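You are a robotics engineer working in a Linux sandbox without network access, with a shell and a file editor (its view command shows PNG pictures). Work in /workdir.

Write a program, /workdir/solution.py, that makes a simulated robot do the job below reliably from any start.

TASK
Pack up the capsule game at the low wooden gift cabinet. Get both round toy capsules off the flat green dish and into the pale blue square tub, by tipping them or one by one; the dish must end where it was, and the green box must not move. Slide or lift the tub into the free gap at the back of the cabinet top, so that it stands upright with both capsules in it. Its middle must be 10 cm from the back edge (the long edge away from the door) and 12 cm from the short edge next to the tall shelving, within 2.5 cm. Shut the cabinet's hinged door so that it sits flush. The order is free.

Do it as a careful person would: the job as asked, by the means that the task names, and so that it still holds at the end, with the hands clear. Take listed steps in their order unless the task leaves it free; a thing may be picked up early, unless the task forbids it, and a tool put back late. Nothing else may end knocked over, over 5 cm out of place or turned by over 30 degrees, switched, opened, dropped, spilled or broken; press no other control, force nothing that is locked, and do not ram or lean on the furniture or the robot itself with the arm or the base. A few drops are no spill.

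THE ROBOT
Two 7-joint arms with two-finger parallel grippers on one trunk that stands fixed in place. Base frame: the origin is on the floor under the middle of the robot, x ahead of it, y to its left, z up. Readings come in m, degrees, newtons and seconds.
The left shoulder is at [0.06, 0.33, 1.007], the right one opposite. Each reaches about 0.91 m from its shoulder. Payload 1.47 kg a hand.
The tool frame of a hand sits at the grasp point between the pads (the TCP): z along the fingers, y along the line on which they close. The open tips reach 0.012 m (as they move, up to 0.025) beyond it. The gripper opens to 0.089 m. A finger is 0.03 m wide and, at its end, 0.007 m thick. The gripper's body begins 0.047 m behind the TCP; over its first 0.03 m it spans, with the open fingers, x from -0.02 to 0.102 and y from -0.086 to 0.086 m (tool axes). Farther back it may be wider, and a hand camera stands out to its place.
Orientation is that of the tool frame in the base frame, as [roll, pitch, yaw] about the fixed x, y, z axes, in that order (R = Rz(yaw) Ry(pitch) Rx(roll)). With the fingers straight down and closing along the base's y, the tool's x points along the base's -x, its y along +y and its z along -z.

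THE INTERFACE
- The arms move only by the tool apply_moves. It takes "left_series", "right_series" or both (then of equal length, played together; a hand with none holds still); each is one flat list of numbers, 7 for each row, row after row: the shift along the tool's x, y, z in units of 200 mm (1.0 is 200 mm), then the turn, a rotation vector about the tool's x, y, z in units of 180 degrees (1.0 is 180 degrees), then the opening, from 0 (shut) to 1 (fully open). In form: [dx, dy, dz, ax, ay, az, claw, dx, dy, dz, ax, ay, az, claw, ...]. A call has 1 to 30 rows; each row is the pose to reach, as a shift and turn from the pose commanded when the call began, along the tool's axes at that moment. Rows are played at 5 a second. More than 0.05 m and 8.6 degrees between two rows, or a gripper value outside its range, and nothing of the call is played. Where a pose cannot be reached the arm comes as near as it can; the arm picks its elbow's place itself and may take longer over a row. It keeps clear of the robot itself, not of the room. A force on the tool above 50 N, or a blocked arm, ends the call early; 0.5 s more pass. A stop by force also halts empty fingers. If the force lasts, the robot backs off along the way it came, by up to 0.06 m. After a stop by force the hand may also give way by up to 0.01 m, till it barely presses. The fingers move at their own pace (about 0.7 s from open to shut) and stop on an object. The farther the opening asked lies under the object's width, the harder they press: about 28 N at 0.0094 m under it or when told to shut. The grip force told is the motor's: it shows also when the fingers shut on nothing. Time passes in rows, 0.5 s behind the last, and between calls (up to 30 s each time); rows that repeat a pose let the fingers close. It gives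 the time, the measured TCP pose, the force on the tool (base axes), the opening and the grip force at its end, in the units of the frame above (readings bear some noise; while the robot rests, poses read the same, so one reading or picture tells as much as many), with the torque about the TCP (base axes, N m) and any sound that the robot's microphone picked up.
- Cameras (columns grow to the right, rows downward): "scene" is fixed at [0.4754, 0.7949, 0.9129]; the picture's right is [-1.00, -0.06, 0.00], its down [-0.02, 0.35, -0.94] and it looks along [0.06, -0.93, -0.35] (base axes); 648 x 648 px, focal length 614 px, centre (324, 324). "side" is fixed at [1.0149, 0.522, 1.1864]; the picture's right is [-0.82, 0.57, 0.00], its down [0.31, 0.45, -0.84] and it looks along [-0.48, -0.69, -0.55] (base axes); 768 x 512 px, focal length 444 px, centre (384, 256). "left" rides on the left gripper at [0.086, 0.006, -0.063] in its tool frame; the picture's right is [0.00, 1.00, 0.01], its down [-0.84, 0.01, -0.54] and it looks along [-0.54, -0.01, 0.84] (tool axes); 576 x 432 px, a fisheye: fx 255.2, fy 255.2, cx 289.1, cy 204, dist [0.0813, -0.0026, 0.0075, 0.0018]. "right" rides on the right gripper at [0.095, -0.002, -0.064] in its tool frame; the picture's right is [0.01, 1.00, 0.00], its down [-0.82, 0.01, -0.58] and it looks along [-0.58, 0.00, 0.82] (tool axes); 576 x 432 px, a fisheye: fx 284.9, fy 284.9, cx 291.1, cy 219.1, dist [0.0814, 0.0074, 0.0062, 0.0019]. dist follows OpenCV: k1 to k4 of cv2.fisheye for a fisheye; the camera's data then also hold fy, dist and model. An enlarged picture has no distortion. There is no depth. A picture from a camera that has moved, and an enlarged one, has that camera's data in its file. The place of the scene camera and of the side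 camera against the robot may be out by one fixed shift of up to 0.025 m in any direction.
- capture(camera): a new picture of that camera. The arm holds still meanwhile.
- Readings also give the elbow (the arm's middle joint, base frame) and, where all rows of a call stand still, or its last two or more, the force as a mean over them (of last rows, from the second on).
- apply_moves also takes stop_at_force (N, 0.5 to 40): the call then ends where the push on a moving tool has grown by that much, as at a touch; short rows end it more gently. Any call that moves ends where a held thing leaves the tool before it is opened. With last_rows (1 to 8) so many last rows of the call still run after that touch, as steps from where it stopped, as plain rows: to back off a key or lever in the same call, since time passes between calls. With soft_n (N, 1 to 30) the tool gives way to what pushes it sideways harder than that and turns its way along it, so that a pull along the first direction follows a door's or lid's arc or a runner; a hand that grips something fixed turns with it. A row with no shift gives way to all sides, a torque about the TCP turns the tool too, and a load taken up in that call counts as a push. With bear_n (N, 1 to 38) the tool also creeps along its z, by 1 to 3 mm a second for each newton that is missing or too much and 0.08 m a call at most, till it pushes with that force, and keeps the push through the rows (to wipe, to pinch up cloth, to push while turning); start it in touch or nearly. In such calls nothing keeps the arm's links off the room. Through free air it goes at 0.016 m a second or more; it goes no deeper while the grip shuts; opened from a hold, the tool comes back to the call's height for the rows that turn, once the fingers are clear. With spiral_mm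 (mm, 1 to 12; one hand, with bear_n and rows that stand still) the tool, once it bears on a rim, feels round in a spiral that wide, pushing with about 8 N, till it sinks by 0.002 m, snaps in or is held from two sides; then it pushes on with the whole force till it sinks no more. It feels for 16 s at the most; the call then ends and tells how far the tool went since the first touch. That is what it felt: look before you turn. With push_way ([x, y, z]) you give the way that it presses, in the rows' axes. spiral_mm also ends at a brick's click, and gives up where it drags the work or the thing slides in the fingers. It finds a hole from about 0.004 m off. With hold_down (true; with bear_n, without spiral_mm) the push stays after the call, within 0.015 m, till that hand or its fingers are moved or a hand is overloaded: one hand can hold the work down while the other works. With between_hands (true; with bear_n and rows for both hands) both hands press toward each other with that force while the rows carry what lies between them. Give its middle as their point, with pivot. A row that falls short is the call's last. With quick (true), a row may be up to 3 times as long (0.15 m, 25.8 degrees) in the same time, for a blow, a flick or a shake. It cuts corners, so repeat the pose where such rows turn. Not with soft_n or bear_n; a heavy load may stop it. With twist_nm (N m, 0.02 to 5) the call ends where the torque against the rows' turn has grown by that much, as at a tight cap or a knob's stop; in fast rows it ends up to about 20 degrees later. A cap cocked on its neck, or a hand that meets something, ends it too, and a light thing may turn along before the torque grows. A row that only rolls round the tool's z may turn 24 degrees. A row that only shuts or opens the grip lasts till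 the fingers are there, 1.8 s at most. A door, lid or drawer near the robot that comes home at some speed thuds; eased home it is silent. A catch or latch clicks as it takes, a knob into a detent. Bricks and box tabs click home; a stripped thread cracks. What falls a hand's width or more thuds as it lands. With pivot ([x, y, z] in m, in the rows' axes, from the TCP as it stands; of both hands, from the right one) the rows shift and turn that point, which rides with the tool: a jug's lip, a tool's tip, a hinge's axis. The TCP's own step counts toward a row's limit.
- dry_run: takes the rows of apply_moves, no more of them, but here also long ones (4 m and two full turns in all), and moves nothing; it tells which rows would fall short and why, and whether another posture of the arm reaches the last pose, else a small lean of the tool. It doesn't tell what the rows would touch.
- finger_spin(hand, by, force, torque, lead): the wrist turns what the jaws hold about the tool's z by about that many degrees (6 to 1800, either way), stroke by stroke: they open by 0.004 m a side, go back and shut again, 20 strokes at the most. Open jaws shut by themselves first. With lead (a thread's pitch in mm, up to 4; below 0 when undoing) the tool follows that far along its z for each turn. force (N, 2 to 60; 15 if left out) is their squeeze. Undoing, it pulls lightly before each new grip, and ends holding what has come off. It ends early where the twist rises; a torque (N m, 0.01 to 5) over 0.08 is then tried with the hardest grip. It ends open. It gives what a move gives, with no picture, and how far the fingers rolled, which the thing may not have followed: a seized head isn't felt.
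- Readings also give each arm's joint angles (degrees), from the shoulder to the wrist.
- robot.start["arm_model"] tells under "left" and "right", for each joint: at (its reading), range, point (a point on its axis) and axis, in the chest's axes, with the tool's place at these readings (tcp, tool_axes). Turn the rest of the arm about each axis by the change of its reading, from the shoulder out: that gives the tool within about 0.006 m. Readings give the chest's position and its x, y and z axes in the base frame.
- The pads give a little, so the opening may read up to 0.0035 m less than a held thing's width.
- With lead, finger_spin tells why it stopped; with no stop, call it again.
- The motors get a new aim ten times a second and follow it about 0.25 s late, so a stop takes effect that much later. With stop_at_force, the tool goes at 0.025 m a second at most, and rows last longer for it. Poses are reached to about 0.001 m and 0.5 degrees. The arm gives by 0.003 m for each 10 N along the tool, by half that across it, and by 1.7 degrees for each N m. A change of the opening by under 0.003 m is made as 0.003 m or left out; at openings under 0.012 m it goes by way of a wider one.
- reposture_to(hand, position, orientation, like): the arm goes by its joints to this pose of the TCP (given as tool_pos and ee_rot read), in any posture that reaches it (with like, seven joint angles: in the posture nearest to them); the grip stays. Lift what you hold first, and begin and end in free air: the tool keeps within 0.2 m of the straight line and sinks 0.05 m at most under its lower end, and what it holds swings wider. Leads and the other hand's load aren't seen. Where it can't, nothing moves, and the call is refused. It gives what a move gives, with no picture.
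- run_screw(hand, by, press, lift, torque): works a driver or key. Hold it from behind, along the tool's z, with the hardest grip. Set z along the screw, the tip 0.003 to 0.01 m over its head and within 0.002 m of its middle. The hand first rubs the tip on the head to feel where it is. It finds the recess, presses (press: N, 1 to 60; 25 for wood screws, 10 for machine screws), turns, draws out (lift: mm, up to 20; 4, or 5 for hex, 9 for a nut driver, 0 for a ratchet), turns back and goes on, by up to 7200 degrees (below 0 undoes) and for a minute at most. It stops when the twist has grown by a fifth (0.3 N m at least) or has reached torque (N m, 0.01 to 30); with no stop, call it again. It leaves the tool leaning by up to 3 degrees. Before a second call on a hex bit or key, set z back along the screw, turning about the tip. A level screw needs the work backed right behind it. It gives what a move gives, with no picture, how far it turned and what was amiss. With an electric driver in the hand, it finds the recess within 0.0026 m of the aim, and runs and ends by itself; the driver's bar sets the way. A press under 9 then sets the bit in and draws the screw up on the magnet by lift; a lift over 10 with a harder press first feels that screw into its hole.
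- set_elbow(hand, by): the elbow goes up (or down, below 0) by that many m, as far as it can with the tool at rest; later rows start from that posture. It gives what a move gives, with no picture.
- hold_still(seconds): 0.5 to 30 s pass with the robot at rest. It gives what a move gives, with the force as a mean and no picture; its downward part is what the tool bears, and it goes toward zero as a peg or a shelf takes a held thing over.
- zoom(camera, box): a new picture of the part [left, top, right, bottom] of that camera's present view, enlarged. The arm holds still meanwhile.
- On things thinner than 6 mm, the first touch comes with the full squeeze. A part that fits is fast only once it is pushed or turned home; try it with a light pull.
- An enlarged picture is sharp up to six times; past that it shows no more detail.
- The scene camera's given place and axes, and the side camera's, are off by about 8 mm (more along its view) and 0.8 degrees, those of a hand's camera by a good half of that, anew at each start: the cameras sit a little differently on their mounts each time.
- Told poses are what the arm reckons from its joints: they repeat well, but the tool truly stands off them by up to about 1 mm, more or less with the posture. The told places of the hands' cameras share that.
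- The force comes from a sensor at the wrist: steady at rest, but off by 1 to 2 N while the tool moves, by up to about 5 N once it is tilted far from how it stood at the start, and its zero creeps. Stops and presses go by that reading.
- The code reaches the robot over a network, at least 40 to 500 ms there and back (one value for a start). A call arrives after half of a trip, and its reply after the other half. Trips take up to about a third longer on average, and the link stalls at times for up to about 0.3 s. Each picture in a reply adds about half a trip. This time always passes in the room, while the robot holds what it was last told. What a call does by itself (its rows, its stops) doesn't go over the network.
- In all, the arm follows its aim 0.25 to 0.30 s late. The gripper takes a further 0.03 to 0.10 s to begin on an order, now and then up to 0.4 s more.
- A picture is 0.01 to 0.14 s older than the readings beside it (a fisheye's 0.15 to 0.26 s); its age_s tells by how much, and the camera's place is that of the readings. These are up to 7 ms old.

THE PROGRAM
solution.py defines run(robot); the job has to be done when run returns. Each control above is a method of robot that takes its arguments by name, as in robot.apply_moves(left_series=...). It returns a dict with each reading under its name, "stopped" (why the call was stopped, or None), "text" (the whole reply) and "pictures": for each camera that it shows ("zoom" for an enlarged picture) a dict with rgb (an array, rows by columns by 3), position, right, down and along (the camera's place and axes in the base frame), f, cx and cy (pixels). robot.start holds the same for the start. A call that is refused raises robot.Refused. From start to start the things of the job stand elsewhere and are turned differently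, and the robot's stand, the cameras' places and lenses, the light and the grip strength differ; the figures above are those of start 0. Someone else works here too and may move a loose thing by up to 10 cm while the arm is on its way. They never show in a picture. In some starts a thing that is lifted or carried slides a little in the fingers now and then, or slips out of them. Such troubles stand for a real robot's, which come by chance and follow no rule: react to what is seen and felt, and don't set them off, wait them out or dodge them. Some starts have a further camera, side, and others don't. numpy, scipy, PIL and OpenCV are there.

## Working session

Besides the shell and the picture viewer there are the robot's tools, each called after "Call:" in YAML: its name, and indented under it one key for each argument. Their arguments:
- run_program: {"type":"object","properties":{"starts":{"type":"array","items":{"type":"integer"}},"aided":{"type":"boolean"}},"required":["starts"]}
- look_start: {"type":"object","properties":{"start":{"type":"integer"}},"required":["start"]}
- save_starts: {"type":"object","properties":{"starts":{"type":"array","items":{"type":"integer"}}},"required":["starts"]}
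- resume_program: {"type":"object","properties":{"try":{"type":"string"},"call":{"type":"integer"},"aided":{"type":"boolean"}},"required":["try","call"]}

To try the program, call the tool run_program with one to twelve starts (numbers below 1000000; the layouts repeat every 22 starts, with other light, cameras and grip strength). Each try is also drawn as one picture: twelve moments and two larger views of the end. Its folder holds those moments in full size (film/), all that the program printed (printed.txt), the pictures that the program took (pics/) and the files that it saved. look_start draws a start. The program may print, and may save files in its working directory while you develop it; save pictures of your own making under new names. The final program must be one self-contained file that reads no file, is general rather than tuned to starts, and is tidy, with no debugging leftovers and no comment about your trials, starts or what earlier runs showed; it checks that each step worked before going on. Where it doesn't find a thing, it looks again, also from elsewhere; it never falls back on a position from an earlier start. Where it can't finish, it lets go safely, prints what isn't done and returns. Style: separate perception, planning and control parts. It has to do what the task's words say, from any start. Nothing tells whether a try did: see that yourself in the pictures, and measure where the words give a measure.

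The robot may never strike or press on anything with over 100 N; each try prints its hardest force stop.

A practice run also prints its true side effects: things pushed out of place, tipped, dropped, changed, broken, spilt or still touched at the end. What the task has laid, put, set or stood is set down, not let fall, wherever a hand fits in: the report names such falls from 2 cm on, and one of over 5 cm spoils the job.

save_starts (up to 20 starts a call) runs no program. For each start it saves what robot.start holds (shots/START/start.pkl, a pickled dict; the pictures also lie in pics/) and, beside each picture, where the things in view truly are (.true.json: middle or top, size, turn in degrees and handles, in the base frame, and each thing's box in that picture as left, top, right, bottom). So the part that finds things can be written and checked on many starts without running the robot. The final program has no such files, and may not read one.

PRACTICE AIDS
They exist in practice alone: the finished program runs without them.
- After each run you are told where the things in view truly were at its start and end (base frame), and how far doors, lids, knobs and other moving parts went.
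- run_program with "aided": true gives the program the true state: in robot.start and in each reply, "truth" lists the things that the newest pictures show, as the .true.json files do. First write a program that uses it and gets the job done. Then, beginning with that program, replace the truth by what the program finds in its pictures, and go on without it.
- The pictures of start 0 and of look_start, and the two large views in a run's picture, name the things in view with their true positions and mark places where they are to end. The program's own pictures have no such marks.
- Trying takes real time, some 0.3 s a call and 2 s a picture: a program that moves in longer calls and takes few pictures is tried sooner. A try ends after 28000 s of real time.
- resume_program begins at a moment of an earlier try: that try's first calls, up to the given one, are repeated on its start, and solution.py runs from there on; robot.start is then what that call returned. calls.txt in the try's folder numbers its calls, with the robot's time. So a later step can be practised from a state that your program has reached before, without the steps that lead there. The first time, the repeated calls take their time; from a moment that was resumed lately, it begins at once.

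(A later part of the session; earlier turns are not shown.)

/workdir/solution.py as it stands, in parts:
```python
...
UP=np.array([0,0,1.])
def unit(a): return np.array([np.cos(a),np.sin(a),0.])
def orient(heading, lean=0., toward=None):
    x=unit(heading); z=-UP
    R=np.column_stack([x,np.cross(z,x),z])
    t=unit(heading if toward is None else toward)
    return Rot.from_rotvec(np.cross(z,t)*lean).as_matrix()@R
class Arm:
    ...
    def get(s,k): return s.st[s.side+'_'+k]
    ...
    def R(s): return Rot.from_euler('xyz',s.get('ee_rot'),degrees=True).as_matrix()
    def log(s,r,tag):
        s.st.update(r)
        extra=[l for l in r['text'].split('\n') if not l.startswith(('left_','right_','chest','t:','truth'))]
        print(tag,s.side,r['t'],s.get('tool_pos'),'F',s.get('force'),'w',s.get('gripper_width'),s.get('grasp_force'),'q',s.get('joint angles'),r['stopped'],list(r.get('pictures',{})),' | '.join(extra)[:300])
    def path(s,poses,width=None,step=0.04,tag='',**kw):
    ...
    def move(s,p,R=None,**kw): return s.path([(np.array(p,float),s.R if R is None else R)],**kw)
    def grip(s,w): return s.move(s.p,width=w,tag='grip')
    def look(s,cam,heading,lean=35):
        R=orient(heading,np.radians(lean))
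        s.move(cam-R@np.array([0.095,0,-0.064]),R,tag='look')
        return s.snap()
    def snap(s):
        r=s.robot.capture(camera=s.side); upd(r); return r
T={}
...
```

```bash
cd /workdir/runs/003_start4; ls . pics film | head -90 | tr '\n' ' '; sed -e "s/[a-z]* joints allow a turn about the tool's z of//" -e 's/stopped in row.*/STOP/' printed.txt | cut -c1-230 | sed -e "s/, ('et door.*//" | head -100
```

```text
.: calls.txt film film.png pics printed.txt solution.py  film: 00_0s.png 01_13s.png 02_31s.png 03_43s.png 04_59s.png 05_73s.png 06_93s.png 07_105s.png 08_118s.png 09_134s.png 10_165s.png 11_182s.png  pics: 000_left.json 000_left.png 000_right.json 000_right.png 000_scene.json 000_scene.png 000_side.json 000_side.png 005_right.json 005_right.png 008_right.json 008_right.png 010_right.json 010_right.png 011_zoom.json 011_zoom.png 027_right.json 027_right.png 031_right.json 031_right.png 033_right.json 033_right.png 036_right.json 036_right.png 042_right.json 042_right.png 045_right.json 045_right.png 047_right.json 047_right.png 051_right.json 051_right.png 055_right.json 055_right.png 059_right.json 059_right.png 064_right.json 064_right.png 066_right.json 066_right.png 069_right.json 069_right.png 073_right.json 073_right.png 076_right.json 076_right.png 080_right.json 080_right.png 085_right.json 085_right.png 088_right.json 088_right.png 089_zoom.json 089_zoom.png 091_right.json 091_right.png 094_left.json 094_left.png 096_left.json 096_left.png 100_left.json 100_left.png 102_left.json 102_left.png 106_left.json 106_left.png 109_right.json    truth [('capsule', [0.574, -0.51, 0.652], 139.0, 0, None), ('ice tub', [0.722, -0.355, 0.659], 63.0, 0, None), ('capsule', [0.636, -0.449, 0.652], -147.0, 0, None)
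rep left 3.5 [0.4498, 0.4004, 0.9499] F [0.2, -0.1, -0.4] w 0.0888 0.0 q [-7.4, -13.0, -2.8, 133.5, -0.5, 59.3, -9.5] None [] 
rep right 7.6 [0.5005, -0.3796, 1.0001] F [0.2, 0.4, 0.1] w 0.0888 0.1 q [-9.1, -6.2, 2.5, 118.3, 0.4, 67.9, -6.6] None [] 
look right 9.8 [0.5809, -0.3362, 1.0423] F [-0.4, -0.1, -0.1] w 0.0888 0.1 q [-7.6, -12.6, 9.4, 130.6, -20.3, 30.8, 36.6] None [] : [200.0, -220.0]
   truth [('capsule', [0.574, -0.51, 0.652], 139.0, 0, None), ('ice tub', [0.722, -0.355, 0.659], 63.0, 0, None), ('capsule', [0.636, -0.449, 0.652], -147.0, 0, None)
dict_keys(['stopped', 'text', 'taken', 'truth', 'pictures'])
look right 13.1 [0.7047, -0.1948, 0.8976] F [-0.1, -0.1, 0.2] w 0.0888 0.0 q [5.8, 31.3, 17.0, 94.3, -54.6, 50.2, 94.9] None [] : [80.0, -270.0]
   truth [('capsule', [0.574, -0.51, 0.652], 139.0, 0, None), ('ice tub', [0.722, -0.355, 0.659], 63.0, 0, None), ('capsule', [0.636, -0.449, 0.652], -147.0, 0, None)
look right 16.6 [0.5343, -0.4195, 0.8173] F [0.1, 0.2, 0.0] w 0.0888 0.1 q [-11.0, 9.5, 0.2, 138.7, -87.7, 16.9, 112.9] None [] : [60.0, -290.0]
   truth [('capsule', [0.574, -0.51, 0.652], 139.0, 0, None), ('ice tub', [0.722, -0.355, 0.659], 63.0, 0, None), ('capsule', [0.636, -0.449, 0.652], -147.0, 0, None)
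{'position': array([ 0.5618, -0.4451,  0.9197]), 'right': array([-0.6193, -0.7847, -0.0263]), 'down': array([-0.7798,  0.6186, -0.0959]), 'along': array([ 0.0916, -0.0389, -0.995 ]), 'f': 711.9, 'cx': 236.1, 'cy': 398.6, 'age_s': 
 right 20.3 [0.682, -0.5719, 0.7244] F [0.0, 0.2, -0.2] w 0.0 22.7 q [-35.7, 59.5, 22.2, 70.7, -23.5, 54.1, 31.4] None [] : [170.0, -220.0]
 right 21.7 [0.6813, -0.5732, 0.6647] F [0.4, -0.1, 0.5] w 0.0 22.2 q [-34.2, 66.3, 20.0, 68.0, -24.3, 49.3, 31.5] None [] : [170.0, -220.0]
touch shut right 24.1 [0.6809, -0.5742, 0.6493] F [-0.1, 0.4, 0.6] w 0.0 23.1 q [-33.6, 68.7, 19.3, 66.1, -24.3, 49.1, 30.8] STOP
h 0.02529999999999999
 right 25.5 [0.6822, -0.5723, 0.6637] F [0.3, -0.1, 0.4] w 0.0479 0.0 q [-33.9, 66.4, 19.6, 67.9, -23.9, 49.1, 31.2] None [] : [170.0, -220.0]
grip right 26.7 [0.6821, -0.5722, 0.6635] F [0.1, 0.1, 0.1] w 0.0479 0.1 q [-33.9, 66.5, 19.6, 67.9, -23.9, 49.2, 31.2] None [] : [170.0, -220.0]
touch 48 right 29.2 [0.6815, -0.5727, 0.648] F [-0.2, -0.1, 0.7] w 0.0479 0.0 q [-33.3, 68.7, 19.0, 66.0, -23.9, 49.0, 31.1] STOP
h 0.02400000000000002
 right 30.9 [0.681, -0.5725, 0.664] F [0.0, 0.0, 0.2] w 0.07 0.0 q [-33.9, 66.4, 19.4, 67.9, -23.3, 49.4, 30.8] None [] : [170.0, -220.0]
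grip right 32.2 [0.681, -0.5726, 0.664] F [0.0, 0.0, 0.1] w 0.07 0.0 q [-33.9, 66.4, 19.4, 67.9, -23.3, 49.4, 30.8] None [] : [170.0, -220.0]
touch 70 right 35.1 [0.6815, -0.5733, 0.6435] F [-0.2, 0.1, 0.5] w 0.07 0.6 q [-33.2, 69.2, 18.6, 65.9, -23.3, 48.3, 30.6] STOP
h 0.019499999999999962
 right 37.2 [0.6814, -0.5725, 0.8048] F [0.2, -0.1, 0.1] w 0.0888 0.0 q [-34.7, 51.3, 20.9, 70.8, -18.6, 61.1, 29.0] None [] : [160.0, -220.0]
 right 40.0 [0.6946, -0.4114, 0.781] F [-0.3, 0.2, 0.3] w 0.0888 0.2 q [-21.0, 38.1, 15.6, 103.0, -37.7, 25.4, 49.2] None [] : [190.0, -240.0]
   truth [('capsule', [0.574, -0.51, 0.652], 139.0, 0, None), ('ice tub', [0.722, -0.355, 0.659], 63.0, 0, None), ('capsule', [0.636, -0.449, 0.652], -147.0, 0, None)
grip right 43.1 [0.6943, -0.4097, 0.7809] F [0.1, -0.1, 0.2] w 0.0403 0.1 q [-20.8, 38.1, 15.5, 103.0, -37.7, 25.4, 49.4] None [] : [190.0, -240.0]
down right 45.2 [0.6941, -0.4098, 0.6923] F [-0.3, 0.3, 0.1] w 0.0403 0.0 q [-16.4, 49.3, 8.8, 99.3, -45.0, 16.7, 57.0] None [] : [190.0, -240.0]
   truth [('capsule', [0.574, -0.51, 0.652], 139.0, 0, None), ('ice tub', [0.722, -0.355, 0.659], 63.0, 0, None), ('capsule', [0.636, -0.449, 0.652], -147.0, 0, None)
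grip right 47.7 [0.6962, -0.409, 0.6969] F [-0.4, 0.3, 5.7] w 0.004 25.5 q [-17.5, 48.9, 9.8, 99.7, -44.5, 15.8, 56.2] None [] : [190.0, -240.0]
   truth [('capsule', [0.574, -0.51, 0.652], 139.0, 0, None), ('ice tub', [0.724, -0.355, 0.662], 63.0, 3, None), ('capsule', [0.636, -0.449, 0.652], -147.0, 0, None)
slide right 53.6 [0.6898, -0.6095, 0.6977] F [0.5, 0.8, 5.9] w 0.005 26.0 q [-32.6, 55.8, 10.5, 86.5, -37.4, 22.1, 45.6] None [] : [180.0, -230.0]
   truth [('capsule', [0.574, -0.51, 0.652], 139.0, 0, None), ('ice tub', [0.729, -0.564, 0.662], 49.0, 3, None), ('capsule', [0.636, -0.449, 0.652], -147.0, 0, None)
grip right 56.9 [0.691, -0.6097, 0.7004] F [-0.3, 0.2, 0.2] w 0.03 0.0 q [-33.6, 55.7, 11.5, 86.4, -36.5, 22.3, 44.4] None [] : [180.0, -230.0]
 right 58.6 [0.689, -0.607, 0.7925] F [0.3, 0.2, 0.5] w 0.03 0.1 q [-34.2, 44.1, 14.1, 90.1, -32.8, 31.2, 40.9] None [] : [180.0, -230.0]
grip right 60.2 [0.6896, -0.6071, 0.7917] F [-0.1, 0.1, -0.1] w 0.0884 0.0 q [-34.0, 44.4, 14.0, 89.7, -32.7, 31.4, 41.2] None [] : [180.0, -230.0]
look right 62.8 [0.534, -0.4193, 0.8174] F [-0.3, 0.1, -0.1] w 0.0884 0.0 q [-2.5, 9.7, -8.6, 138.7, -88.7, 15.4, 114.5] None [] : [60.0, -290.0]
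   truth [('capsule', [0.574, -0.51, 0.652], 139.0, 0, None), ('ice tub', [0.73, -0.565, 0.659], 49.0, 0, None), ('capsule', [0.636, -0.449, 0.652], -147.0, 0, None)
 right 67.1 [0.6363, -0.449, 0.771] F [0.1, 0.4, 0.3] w 0.0884 0.1 q [-16.1, 37.4, 5.2, 98.3, -4.4, 44.9, 122.3] None [] : [90.0, -330.0]
   truth [('capsule', [0.574, -0.51, 0.652], 139.0, 0, None), ('ice tub', [0.73, -0.565, 0.659], 49.0, 0, None), ('capsule', [0.636, -0.449, 0.652], -147.0, 0, None)
 right 69.4 [0.6361, -0.4496, 0.7111] F [-0.2, 0.0, -0.1] w 0.0696 0.0 q [-15.4, 44.0, 4.1, 98.3, -4.5, 37.7, 122.1] None [] : [90.0, -330.0]
   truth [('capsule', [0.574, -0.51, 0.652], 139.0, 0, None), ('ice tub', [0.73, -0.565, 0.659], 49.0, 0, None), ('capsule', [0.636, -0.449, 0.652], -147.0, 0, None)
 right 72.9 [0.6362, -0.449, 0.6668] F [-0.5, 0.3, -0.1] w 0.0696 0.1 q [-14.7, 49.9, 3.3, 96.5, -4.3, 33.5, 122.0] None [] : [90.0, -330.0]
grip right 75.0 [0.636, -0.4488, 0.6669] F [-0.1, 0.3, 0.0] w 0.0459 16.2 q [-14.7, 49.9, 3.3, 96.6, -4.3, 33.5, 122.0] None [] : [90.0, -330.0]
   truth [('capsule', [0.574, -0.51, 0.652], 139.0, 0, None), ('ice tub', [0.73, -0.565, 0.659], 49.0, 0, None), ('capsule', [0.636, -0.449, 0.652], -147.0, 0, None)
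 right 77.8 [0.636, -0.4488, 0.7516] F [0.1, 0.1, -0.1] w 0.0459 16.3 q [-16.0, 39.3, 5.0, 98.8, -4.7, 42.3, 122.3] None [] : [90.0, -330.0]
 right 80.3 [0.746, -0.544, 0.7531] F [-0.2, 0.3, 0.1] w 0.0459 16.9 q [-16.5, 58.9, 0.4, 65.4, -6.5, 46.8, 118.7] None [] : [70.0, -310.0]
   truth [('capsule', [0.574, -0.51, 0.652], 139.0, 0, None), ('ice tub', [0.73, -0.565, 0.659], 49.0, 0, None), ('capsule', [0.748, -0.546, 0.738], -147.0, 10, None)
 right 82.9 [0.7466, -0.5439, 0.6842] F [-0.2, 0.2, 0.0] w 0.0459 16.6 q [-16.2, 67.1, -0.3, 62.4, -5.9, 41.3, 118.8] None [] : [70.0, -310.0]
set right 85.5 [0.7468, -0.544, 0.6694] F [0.0, 0.2, 0.3] w 0.0459 16.8 q [-16.1, 69.2, -0.5, 60.9, -5.6, 40.8, 118.7] STOP
h 0.045399999999999996
   truth [('capsule', [0.574, -0.51, 0.652], 139.0, 0, None), ('ice tub', [0.729, -0.564, 0.659], 50.0, 0, None), ('capsule', [0.749, -0.546, 0.654], -147.0, 10, None)
grip right 87.6 [0.7467, -0.5441, 0.6694] F [-0.1, 0.0, 0.4] w 0.0597 0.0 q [-16.1, 69.2, -0.5, 60.9, -5.6, 40.8, 118.7] None [] : [70.0, -310.0]
 right 90.0 [0.7464, -0.5446, 0.7888] F [-0.1, -0.2, 0.1] w 0.0597 0.1 q [-15.6, 55.5, -1.1, 65.5, -4.2, 49.9, 117.3] None [] : [70.0, -310.0]
grip right 92.8 [0.7463, -0.5442, 0.7892] F [-0.3, -0.1, -0.1] w 0.0888 0.2 q [-15.6, 55.4, -1.1, 65.5, -4.2, 50.0, 117.3] None [] : [70.0, -310.0]
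   truth [('capsule', [0.574, -0.51, 0.652], 139.0, 0, None), ('ice tub', [0.727, -0.561, 0.659], 50.0, 0, None), ('capsule', [0.748, -0.545, 0.652], -148.0, 0, None)
 right 96.2 [0.5749, -0.5097, 0.7725] F [-0.1, -0.1, 0.1] w 0.0888 0.1 q [-20.8, 30.1, 1.6, 110.4, -1.4, 39.8, 112.7] None [] : [100.0, -320.0]
   truth [('capsule', [0.574, -0.51, 0.652], 139.0, 0, None), ('ice tub', [0.727, -0.561, 0.659], 50.0, 0, None), ('capsule', [0.748, -0.545, 0.652], -148.0, 0, None)
 right 99.2 [0.5733, -0.5106, 0.7127] F [-0.2, 0.2, 0.0] w 0.07 0.1 q [-20.4, 37.4, 1.0, 110.3, -0.9, 32.3, 112.2] None [] : [100.0, -330.0]
   truth [('capsule', [0.574, -0.51, 0.652], 139.0, 0, None), ('ice tub', [0.727, -0.561, 0.659], 50.0, 0, None), ('capsule', [0.748, -0.545, 0.652], -148.0, 0, None)
 right 102.8 [0.5742, -0.5103, 0.6658] F [0.0, 0.0, 0.0] w 0.07 0.0 q [-21.0, 44.2, 1.6, 108.3, -2.2, 27.5, 113.1] None [] : [100.0, -330.0]
grip right 105.0 [0.5734, -0.5097, 0.6656] F [-0.1, 0.1, -0.1] w 0.0475 19.2 q [-20.7, 44.1, 1.4, 108.6, -2.3, 27.3, 113.4] None [] : [100.0, -330.0]
   truth [('capsule', [0.574, -0.51, 0.652], 139.0, 1, None), ('ice tub', [0.727, -0.561, 0.659], 50.0, 0, None), ('capsule', [0.748, -0.545, 0.652], -148.0, 0, None)
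 right 107.7 [0.5738, -0.5096, 0.7515] F [0.1, 0.0, -0.5] w 0.0475 19.1 q [-20.3, 32.4, 1.0, 110.9, -1.1, 36.8, 112.5] None [] : [100.0, -320.0]
 right 110.3 [0.7135, -0.582, 0.7527] F [-0.1, 0.2, 0.2] w 0.0475 19.2 q [-19.6, 54.2, -1.0, 74.4, -4.1, 41.9, 113.8] None [] : [80.0, -310.0]
   truth [('capsule', [0.715, -0.583, 0.74], 137.0, 6, None), ('ice tub', [0.727, -0.561, 0.659], 50.0, 0, None), ('capsule', [0.748, -0.545, 0.652], -148.0, 0, None)
 right 113.0 [0.7134, -0.582, 0.6839] F [0.0, 0.1, -0.1] w 0.0469 16.6 q [-19.2, 62.6, -1.7, 71.0, -3.5, 37.2, 113.8] None [] : [80.0, -310.0]
set right 115.6 [0.7133, -0.5821, 0.6665] F [-0.1, 0.0, 0.0] w 0.0469 16.8 q [-19.1, 65.0, -1.9, 69.7, -3.2, 36.2, 113.7] STOP
h 0.04249999999999998
   truth [('capsule', [0.715, -0.583, 0.655], 135.0, 1, None), ('ice tub', [0.725, -0.56, 0.659], 50.0, 0, None), ('capsule', [0.747, -0.544, 0.652], -149.0, 0, None)
grip right 117.7 [0.7138, -0.5824, 0.6671] F [-0.1, 0.0, 0.2] w 0.0604 0.0 q [-19.1, 65.0, -1.9, 69.6, -3.2, 36.2, 113.7] None [] : [80.0, -310.0]
 right 120.0 [0.7132, -0.5819, 0.7868] F [-0.2, 0.1, 0.3] w 0.0604 0.1 q [-18.3, 50.9, -2.7, 74.3, -2.1, 45.7, 112.5] None [] : [80.0, -310.0]
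grip right 122.4 [0.7132, -0.5819, 0.7868] F [-0.3, 0.0, -0.1] w 0.0888 0.0 q [-18.3, 50.9, -2.7, 74.3, -2.1, 45.7, 112.5] None [] : [80.0, -310.0]
   truth [('capsule', [0.723, -0.588, 0.651], 113.0, 39, None), ('ice tub', [0.723, -0.56, 0.659], 49.0, 0, None), ('capsule', [0.745, -0.544, 0.652], -149.0, 0, None)
look right 126.8 [0.6034, -0.4785, 0.8177] F [0.0, -0.1, -0.1] w 0.0888 0.2 q [4.9, 22.0, -23.4, 125.6, -69.4, 6.6, 94.2] None [] : [190.0, -270.0]
   truth [('capsule', [0.723, -0.588, 0.651], 113.0, 39, None), ('ice tub', [0.723, -0.56, 0.659], 49.0, 0, None), ('capsule', [0.745, -0.544, 0.652], -149.0, 0, None)
look right 130.5 [0.4516, -0.3469, 0.8661] F [-0.3, 0.1, 0.1] w 0.0888 0.1 q [20.2, -14.8, -16.9, 156.5, -71.0, 29.6, 105.3] None [] : [70.0, -280.0]
   truth [('capsule', [0.723, -0.588, 0.651], 113.0, 39, None), ('ice tub', [0.723, -0.56, 0.659], 49.0, 0, None), ('capsule', [0.745, -0.544, 0.652], -149.0, 0, None)
look left 133.6 [0.5753, 0.2673, 0.8173] F [-0.8, -0.1, 0.4] w 0.0888 0.0 q [41.8, 20.2, -41.4, 142.3, -36.6, -16.4, 44.8] None [] : [300.0, -280.0]
   truth [('capsule', [0.723, -0.588, 0.651], 113.0, 39, None), ('ice tub', [0.723, -0.56, 0.659], 49.0, 0, None), ('capsule', [0.745, -0.544, 0.652], -149.0, 0, None)
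 left 136.9 [0.6124, 0.3662, 0.724] F [-0.6, 0.0, 0.0] w 0.0 23.3 q [-24.9, 36.4, 19.7, 116.7, -28.3, 21.1, 16.3] None [] : [210.0, -220.0]
   truth [('capsule', [0.723, -0.588, 0.651], 113.0, 39, None), ('ice tub', [0.723, -0.56, 0.659], 49.0, 0, None), ('capsule', [0.745, -0.544, 0.652], -149.0, 0, None)
 left 140.2 [0.6124, 0.3686, 0.6045] F [-0.3, 0.0, 0.1] w 0.0 22.7 q [-15.4, 54.0, 7.7, 109.0, -33.6, 8.5, 21.7] None [] : [220.0, -230.0]
door left 144.6 [0.4227, 0.1403, 0.6041] F [-0.3, 0.0, 0.1] w 0.0 22.9 q [39.8, 44.3, -12.3, 139.2, -17.3, -11.8, 48.5] None [] : [320.0, -230.0]
   truth [('capsule', [0.723, -0.588, 0.651], 113.0, 39, None), ('ice tub', [0.723, -0.56, 0.659], 49.0, 0, None), ('capsule', [0.745, -0.544, 0.652], -149.0, 0, None)
door left 149.4 [0.3879, -0.0655, 0.6043] F [-0.5, 0.1, 0.0] w 0.0 22.6 q [60.5, 50.2, -8.8, 116.5, -9.2, 8.1, 64.0] None [] : [280.0, -160.0]
   truth [('capsule', [0.723, -0.588, 0.651], 113.0, 39, None), ('ice tub', [0.723, -0.56, 0.659], 49.0, 0, None), ('capsule', [0.745, -0.544, 0.652], -149.0, 0, None)
 left 151.3 [0.3864, -0.0378, 0.6046] F [-0.5, 0.2, -0.1] w 0.0 22.2 q [59.3, 48.4, -9.4, 121.8, -9.8, 4.3, 62.9] None [] : [280.0, -170.0]
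 left 153.4 [0.3851, -0.038, 0.8041] F [0.0, 0.2, -0.1] w 0.0 21.7 q [60.2, 15.5, -9.8, 129.5, -10.1, 29.3, 59.1] None [] : [270.0, -160.0]
   truth [('capsule', [0.723, -0.588, 0.651], 113.0, 39, None), ('ice tub', [0.723, -0.56, 0.659], 49.0, 0, None), ('capsule', [0.745, -0.544, 0.652], -149.0, 0, None)
 left 158.3 [0.4476, 0.3995, 0.9495] F [-0.3, -0.2, -0.1] w 0.0 22.6 q [32.1, -26.9, -40.4, 142.4, -20.7, 50.3, 5.4] None [] : [210.0, -190.0]
look right 160.7 [0.4338, -0.171, 0.8169] F [-0.2, 0.1, 0.1] w 0.0888 0.0 q [27.2, -1.5, -7.6, 151.5, -107.0, 11.7, 123.4] None [] : [50.0, -300.0]
   truth [('capsule', [0.723, -0.588, 0.651], 113.0, 39, None), ('ice tub', [0.723, -0.56, 0.659], 49.0, 0, None), ('capsule', [0.745, -0.544, 0.652], -149.0, 0, None)
 right 164.8 [0.3653, -0.0393, 0.7243] F [0.1, 0.3, 0.3] w 0.0 23.1 q [40.3, 27.1, 9.1, 124.9, -26.7, 45.5, 154.6] None [] : [80.0, -350.0]
 right 166.7 [0.365, -0.0404, 0.5988] F [-0.3, 0.1, 0.2] w 0.0 22.4 q [44.9, 47.3, 2.7, 118.2, -33.5, 32.2, 161.5] None [] : [80.0, -360.0]
door right 171.7 [0.4944, -0.3769, 0.5979] F [-0.1, 0.1, 0.2] w 0.0 23.0 q [41.1, 66.5, -49.9, 126.0, -66.6, -29.1, 131.3] None [] : [250.0, -340.0] | heard: click
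   truth [('capsule', [0.723, -0.588, 0.651], 113.0, 39, None), ('ice tub', [0.723, -0.56, 0.659], 49.0, 0, None), ('capsule', [0.745, -0.544, 0.652], -149.0, 0, None)
shut right 175.9 [0.5213, -0.4035, 0.5989] F [-1.4, 0.5, 0.8] w 0.0 22.7 q [33.7, 67.4, -49.4, 118.8, -72.9, -29.8, 130.7] STOP
   truth [('capsule', [0.723, -0.588, 0.651], 113.0, 39, None), ('ice tub', [0.723, -0.56, 0.659], 49.0, 0, None), ('capsule', [0.745, -0.544, 0.652], -149.0, 0, None)
 right 177.8 [0.4943, -0.3822, 0.5989] F [-0.7, 0.3, 0.0] w 0.0 22.3 q [42.9, 69.5, -52.0, 128.0, -60.1, -34.0, 122.1] None [] : [250.0, -330.0]
```

View /workdir/runs/003_start4/film.png

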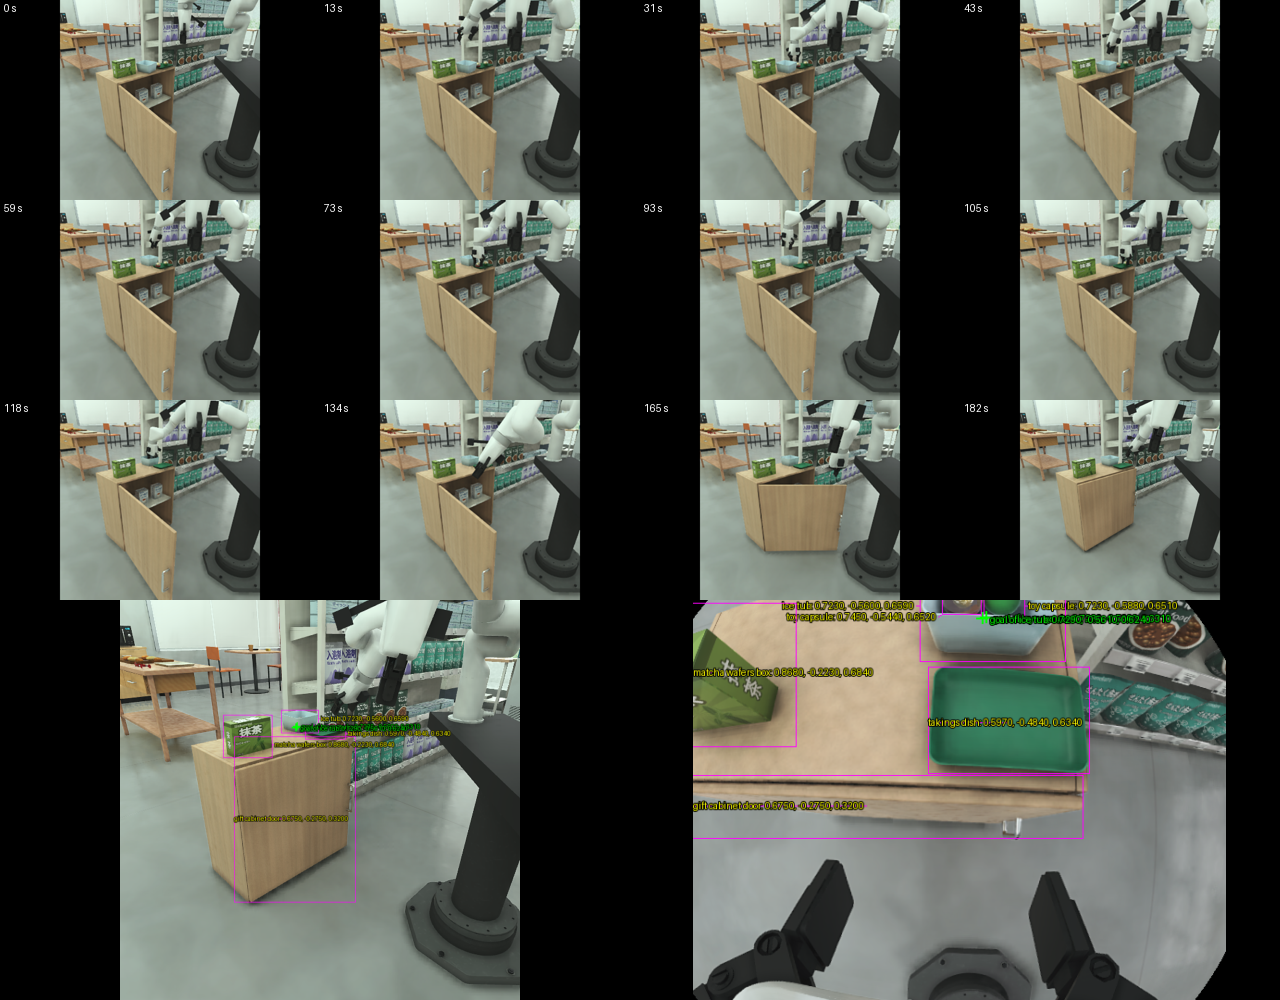

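```bash
cd /workdir/dev; cat > m2.py <<'E'
import cv2,sys,numpy as np,os
def montage(ims,out,cols=3,labels=None):
    h=max(i.shape[0] for i in ims);w=max(i.shape[1] for i in ims)
    ims=[cv2.copyMakeBorder(i,0,h-i.shape[0],0,w-i.shape[1],0) for i in ims]
    if labels:
        for i,l in zip(ims,labels): cv2.putText(i,str(l),(5,18),0,0.55,(0,0,255),2)
    while len(ims)%cols: ims.append(np.zeros_like(ims[0]))
    cv2.imwrite(out,np.vstack([np.hstack(ims[i:i+cols]) for i in range(0,len(ims),cols)]))
if __name__=='__main__':
    fs=sys.argv[3:]
    ims=[cv2.imread(f) for f in fs]
    ims=[cv2.resize(i,None,fx=576/i.shape[1],fy=576/i.shape[1],interpolation=cv2.INTER_AREA) for i in ims]
    montage(ims,sys.argv[1],int(sys.argv[2]),[os.path.basename(f) for f in fs])
E
P=../runs/003_start4/pics; python3 m2.py a.png 3 $P/{005_right,008_right,010_right,011_zoom,027_right,033_right,045_right,051_right,089_zoom}.png; python3 m2.py b.png 3 $P/{059_right,076_right,080_right,094_left,106_left,109_right}.png; cat $P/011_zoom.json; python3 -c "
import cv2;print(cv2.imread('$P/011_zoom.png').shape)"; head -12 ../runs/003_start4/calls.txt | cut -c1-200
```

```text
{"position": [0.5618, -0.4451, 0.9197], "right": [-0.6193, -0.7847, -0.0263], "down": [-0.7798, 0.6186, -0.0959], "along": [0.0916, -0.0389, -0.995], "f": 711.9, "cx": 236.1, "cy": 398.6, "age_s": 0.249}(576, 576, 3)
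1 3.5 s reposture_to
2 7.6 s reposture_to
3 9.8 s apply_moves
4 10.2 s capture
5 13.1 s apply_moves
6 13.5 s capture
7 16.6 s apply_moves
8 17.1 s capture
9 17.7 s zoom
10 20.3 s apply_moves
11 21.7 s apply_moves
12 24.1 s apply_moves
```

View /workdir/dev/a.png

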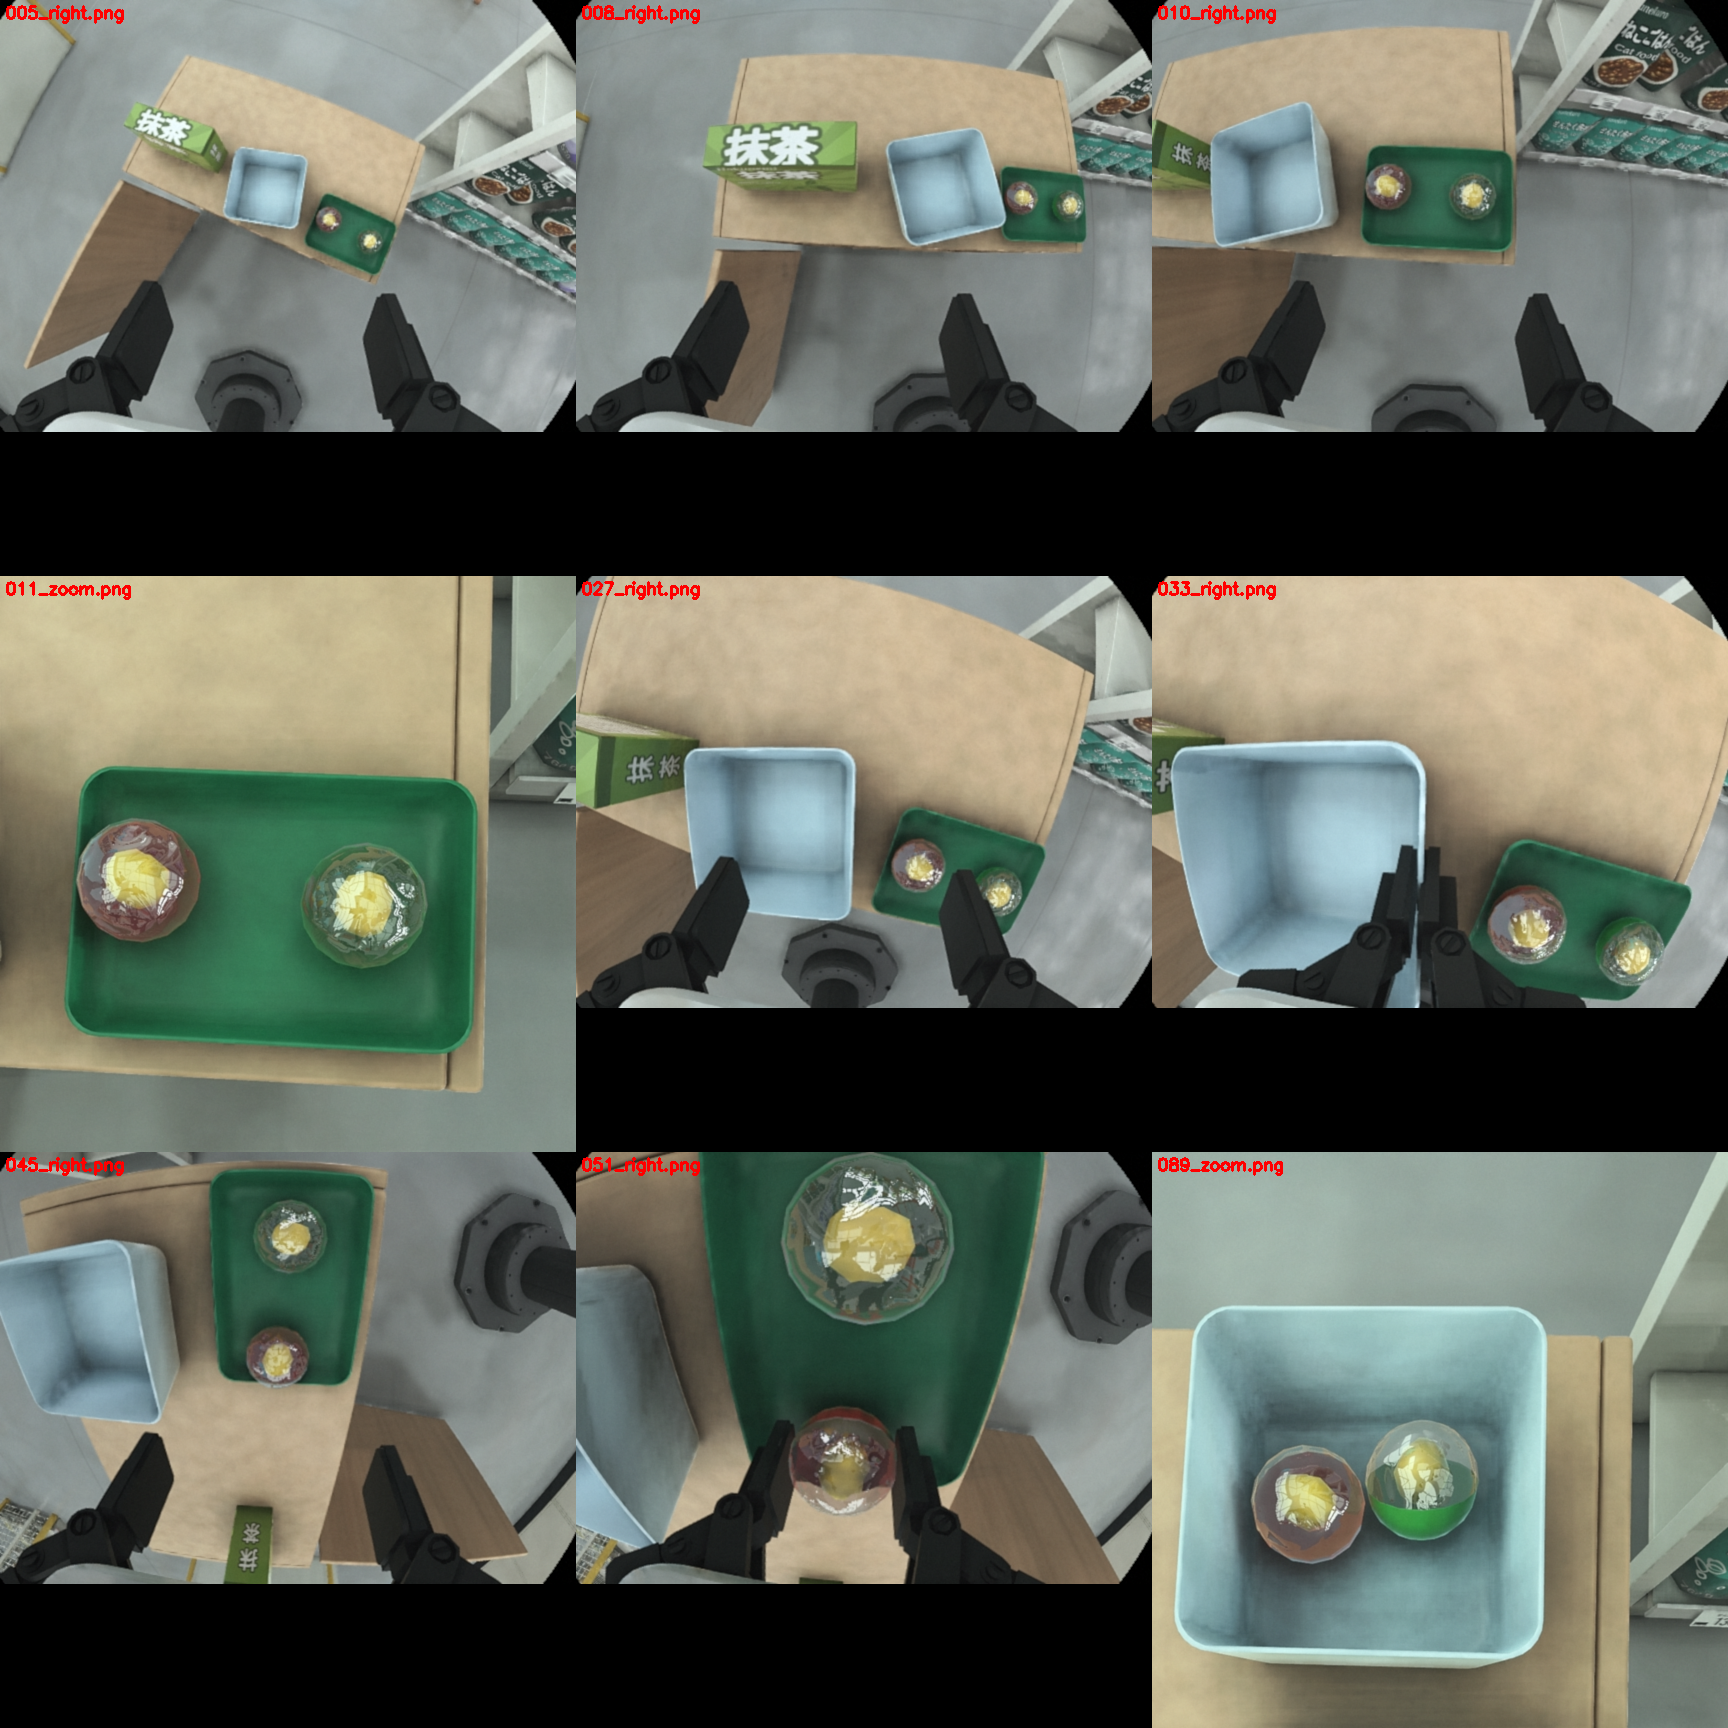

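View /workdir/dev/b.png

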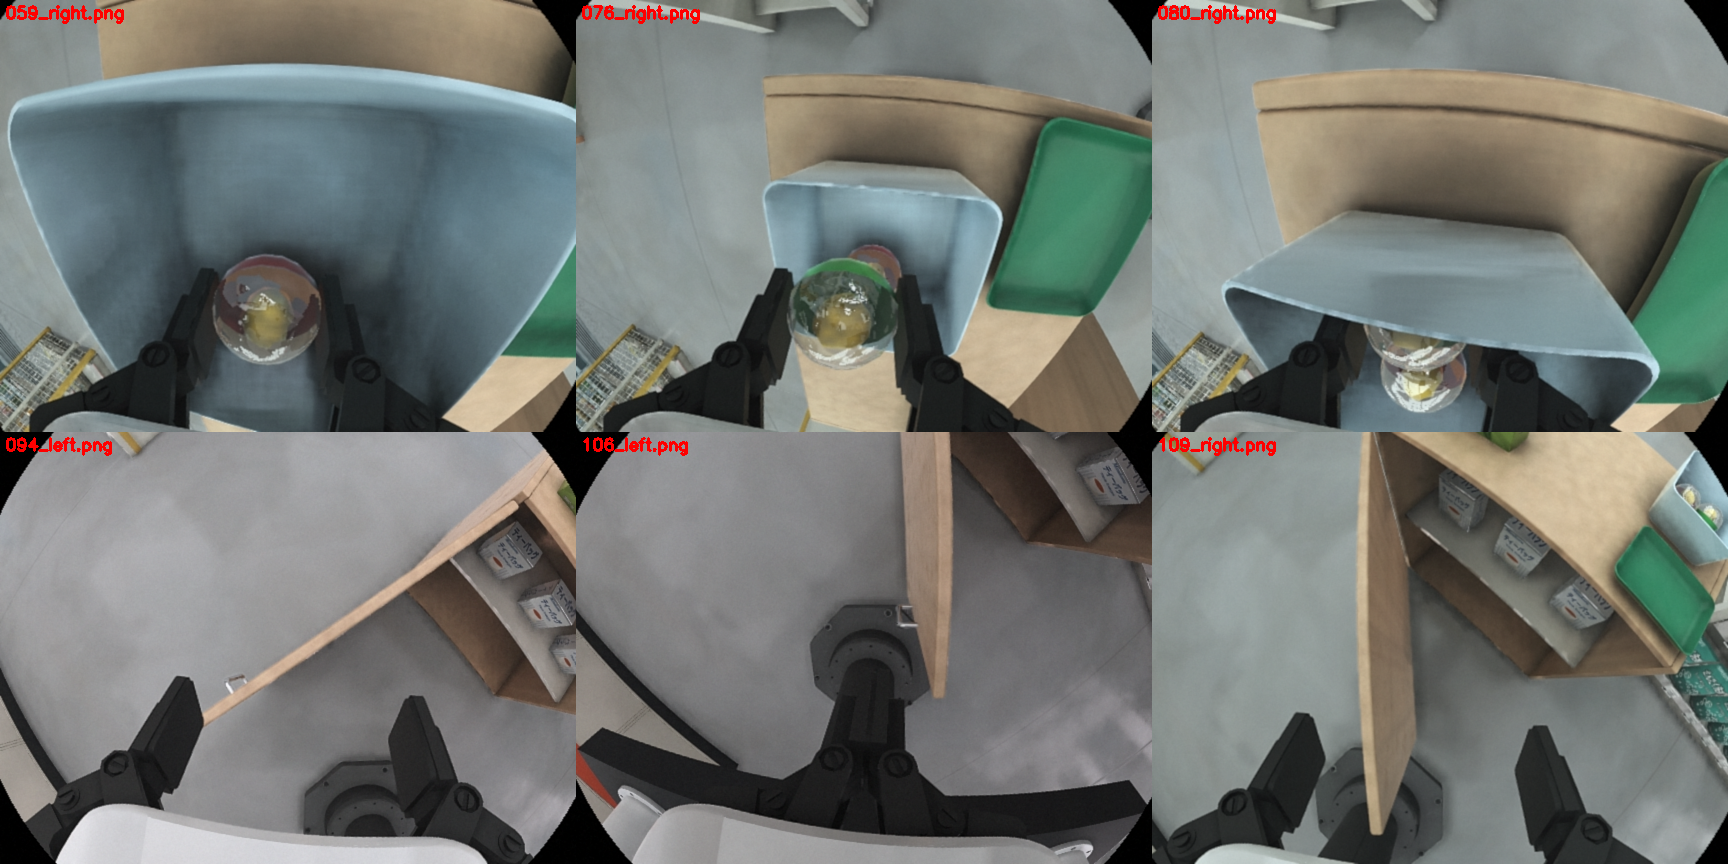

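```bash
cd /workdir; python3 - <<'E'
src=open('solution.py').read()
head=src[:src.index('T={}')]
head=head.replace("r=s.robot.capture(camera=s.side); upd(r); return r","r=s.robot.capture(camera=s.side); upd(r); DATA.append((tag,r['pictures'][s.side],r['truth'],s.p,s.R,s.get('gripper_width'))); return r").replace("def snap(s):","def snap(s,tag=''):").replace("lean=35):","tag='',lean=35):").replace("return s.snap()","return s.snap(tag)")
head=head.replace("'truth'))]","'truth','left joints','right joints','stopped'))]").replace("r['stopped'],list(r.get('pictures',{}))","(r['stopped'] or '')[:90]")
body='''
T={};DATA=[]
def upd(r):
    caps=[t for t in r.get('truth',[]) if t['name']=='toy capsule']
    for t in r.get('truth',[]): T[t['name']]=t
    if caps: T['caps']=caps
    print('   truth',[(t['name'][-4:],t.get('centre'),t.get('yaw',t.get('now')),t.get('tilt')) for t in r.get('truth',[]) if t['name'] in('toy capsule','ice tub','gift cabinet door','takings dish')])
def reach(p,Q):
    z=Q[:,2]; d=p-0.247*z-np.array([0.06,-0.33,1.007]); ax=d@z
    return np.hypot(ax,np.sqrt(d@d-ax*ax)-0.076)
def lean_for(p,heading,toward=None):
    for l in range(0,45):
        if reach(p,orient(heading,np.radians(l),toward))<0.625: break
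    return np.radians(l)
def run(robot):
    try: job(robot)
    finally: pickle.dump(DATA,open('data.pkl','wb'))
def job(robot):
    st=dict(robot.start); upd(robot.start)
    L=Arm(robot,'left',st); R=Arm(robot,'right',st)
    r=robot.reposture_to(hand='left',position=[0.45,0.40,0.95],orientation=[180,0,0],like=[0,0,0,120,0,70,0]); L.log(r,'rep')
    r=robot.reposture_to(hand='right',position=[0.5,-0.33,1.0],orientation=[180,0,0],like=[0,0,0,120,0,70,0]); R.log(r,'rep')
    R.look(np.array([0.66,-0.23,1.15]),0.,'v1')
    R.look(np.array([0.66,-0.43,1.15]),0.,'v2')
    top=T['gift cabinet top']; yaw=np.radians(top['yaw']); c=np.array(top['top']); u=unit(yaw); v=unit(yaw+np.pi/2)
    W=lambda a,b,h: c+a*u+b*v+h*UP
    hv=yaw+np.pi/2
    R.look(W(-0.10,-0.10,0.38),hv,'v3')
    R.look(W(0.18,-0.06,0.32),hv,'v4')
    R.look(W(0.05,-0.06,0.32),hv+np.pi/2,'v5',25)
    for k in range(2):
        tub=T['ice tub']; tc=np.array(tub['centre']); tc[2]=c[2]
        dy=(np.radians(tub['yaw'])-yaw+np.pi/4)%(np.pi/2)-np.pi/4
        lu=(tc-c)@u
        via=W(lu+0.062+0.015,0.04,0.068); end=W(0.242,0.06,0.068)
        g=tc+unit(yaw+dy)*0.062+UP*0.068
        ln=max(lean_for(x,hv) for x in (via,end,g))
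        ro=lambda h: Rot.from_rotvec(unit(h)*np.radians(7)).as_matrix()@orient(h,ln)
        Q=ro(hv+dy)
        R.move(g+UP*(0.12,0.06)[k],Q,width=(0.089,0.05)[k]); R.snap('tub%d'%k)
    print('lean',np.degrees(ln),Q[:,2]@u)
    R.move(g,Q,step=0.02,tag='down',width=0.04,stop_at_force=4)
    R.grip(0); R.snap('pinch')
    R.path([(via,ro(hv)),(end,ro(hv))],step=0.012,tag='slide')
    R.grip(0.03); R.move(R.p+UP*0.1); R.open=1
    for i in range(2):
        R.look(W(0.18,-0.02,0.30),hv,'both%d'%i)
        tc=np.array(T['ice tub']['centre'])
        out=lambda: sorted([np.array(t['centre']) for t in T['caps'] if np.linalg.norm(np.array(t['centre'])-tc)>0.07],key=lambda p:p@u)
        if not out(): break
        p=out()[0]; Q=orient(yaw)
        R.move(p+UP*0.12,Q,width=0.089); R.snap('hover%d'%i)
        p=out()[0]
        R.move(p+UP*0.06,Q,width=0.066)
        R.move(p+UP*0.018,Q,step=0.01,stop_at_force=5)
        R.grip(0.04)
        R.move(p+UP*0.1,Q,step=0.02,tag='lift')
        q=tc+v*(0.026,-0.026)[i]; q[2]=c[2]+0.028
        Q2=orient(hv,lean_for(q+UP*0.018,hv)); q=q-Q2[:,2]*0.018
        R.move(q+UP*0.09,Q2,step=0.02,tag='carry'); R.snap('over%d'%i)
        R.move(q+UP*0.03,Q2,step=0.02)
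        R.move(q-UP*0.005,Q2,step=0.003,stop_at_force=3,tag='set'); print('gap',R.p[2]-q[2],np.degrees(np.arccos(-Q2[2,2])))
        R.grip(0.054); R.move(R.p+UP*0.12); R.open=1
    R.look(W(0.18,-0.02,0.30),hv,'both2')
    R.look(W(-0.10,-0.10,0.38),hv+0.6,'door0')
    R.move([0.45,-0.4,0.95],orient(0))
    d=T['gift cabinet door']; h=np.array(d['pivot']); h[2]=c[2]
    def dp(a,r,off,z): return h+unit(yaw-a)*r+unit(yaw-a-np.pi/2)*off+UP*z
    a0=np.radians(d['now'])
    a2=next(a for a in np.radians(np.arange(100,0,-1)) if dp(a,0.5,0,0)[1]<-0.06)
    Q=orient(0.)
    L.move(dp(a0,0.48,0.06,0.1),Q,width=0)
    L.move(dp(a0,0.48,0.06,-0.015),Q)
    L.path([(dp(a,0.48,0.012,-0.015),Q) for a in np.linspace(a0,a2,12)],step=0.02,tag='door')
    L.move(dp(a2,0.48,0.04,-0.015)); L.move(L.p+UP*0.2); L.move([0.45,0.4,0.95])
    R.look(W(0.1,-0.12,0.38),hv,'door1',20)
    a0=np.radians(T['gift cabinet door']['now']); print('door',np.degrees([a2,a0]))
    O=lambda a: orient(hv,np.radians(15)*(1-a/a0))
    R.move(dp(a0,0.5,0.06,0.1),O(a0),width=0)
    R.move(dp(a0,0.5,0.06,-0.015),O(a0))
    R.path([(dp(a,0.5,0.02,-0.015),O(a)) for a in np.linspace(a0,np.radians(10),10)],step=0.02,tag='door')
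    R.move(dp(0,0.5,0.0,-0.015),O(0),step=0.004,stop_at_force=10,tag='shut'); print('shut at',(R.p-c)@v)
    R.move(dp(0,0.5,0.06,-0.015),O(0)); R.move(R.p+UP*0.2,width=0.089)
    R.look(W(0.18,-0.06,0.32),hv,'end')
'''
open('solution.py','w').write(head+body)
E
cp solution.py dev/proto.py
```

```text
(no output)
```

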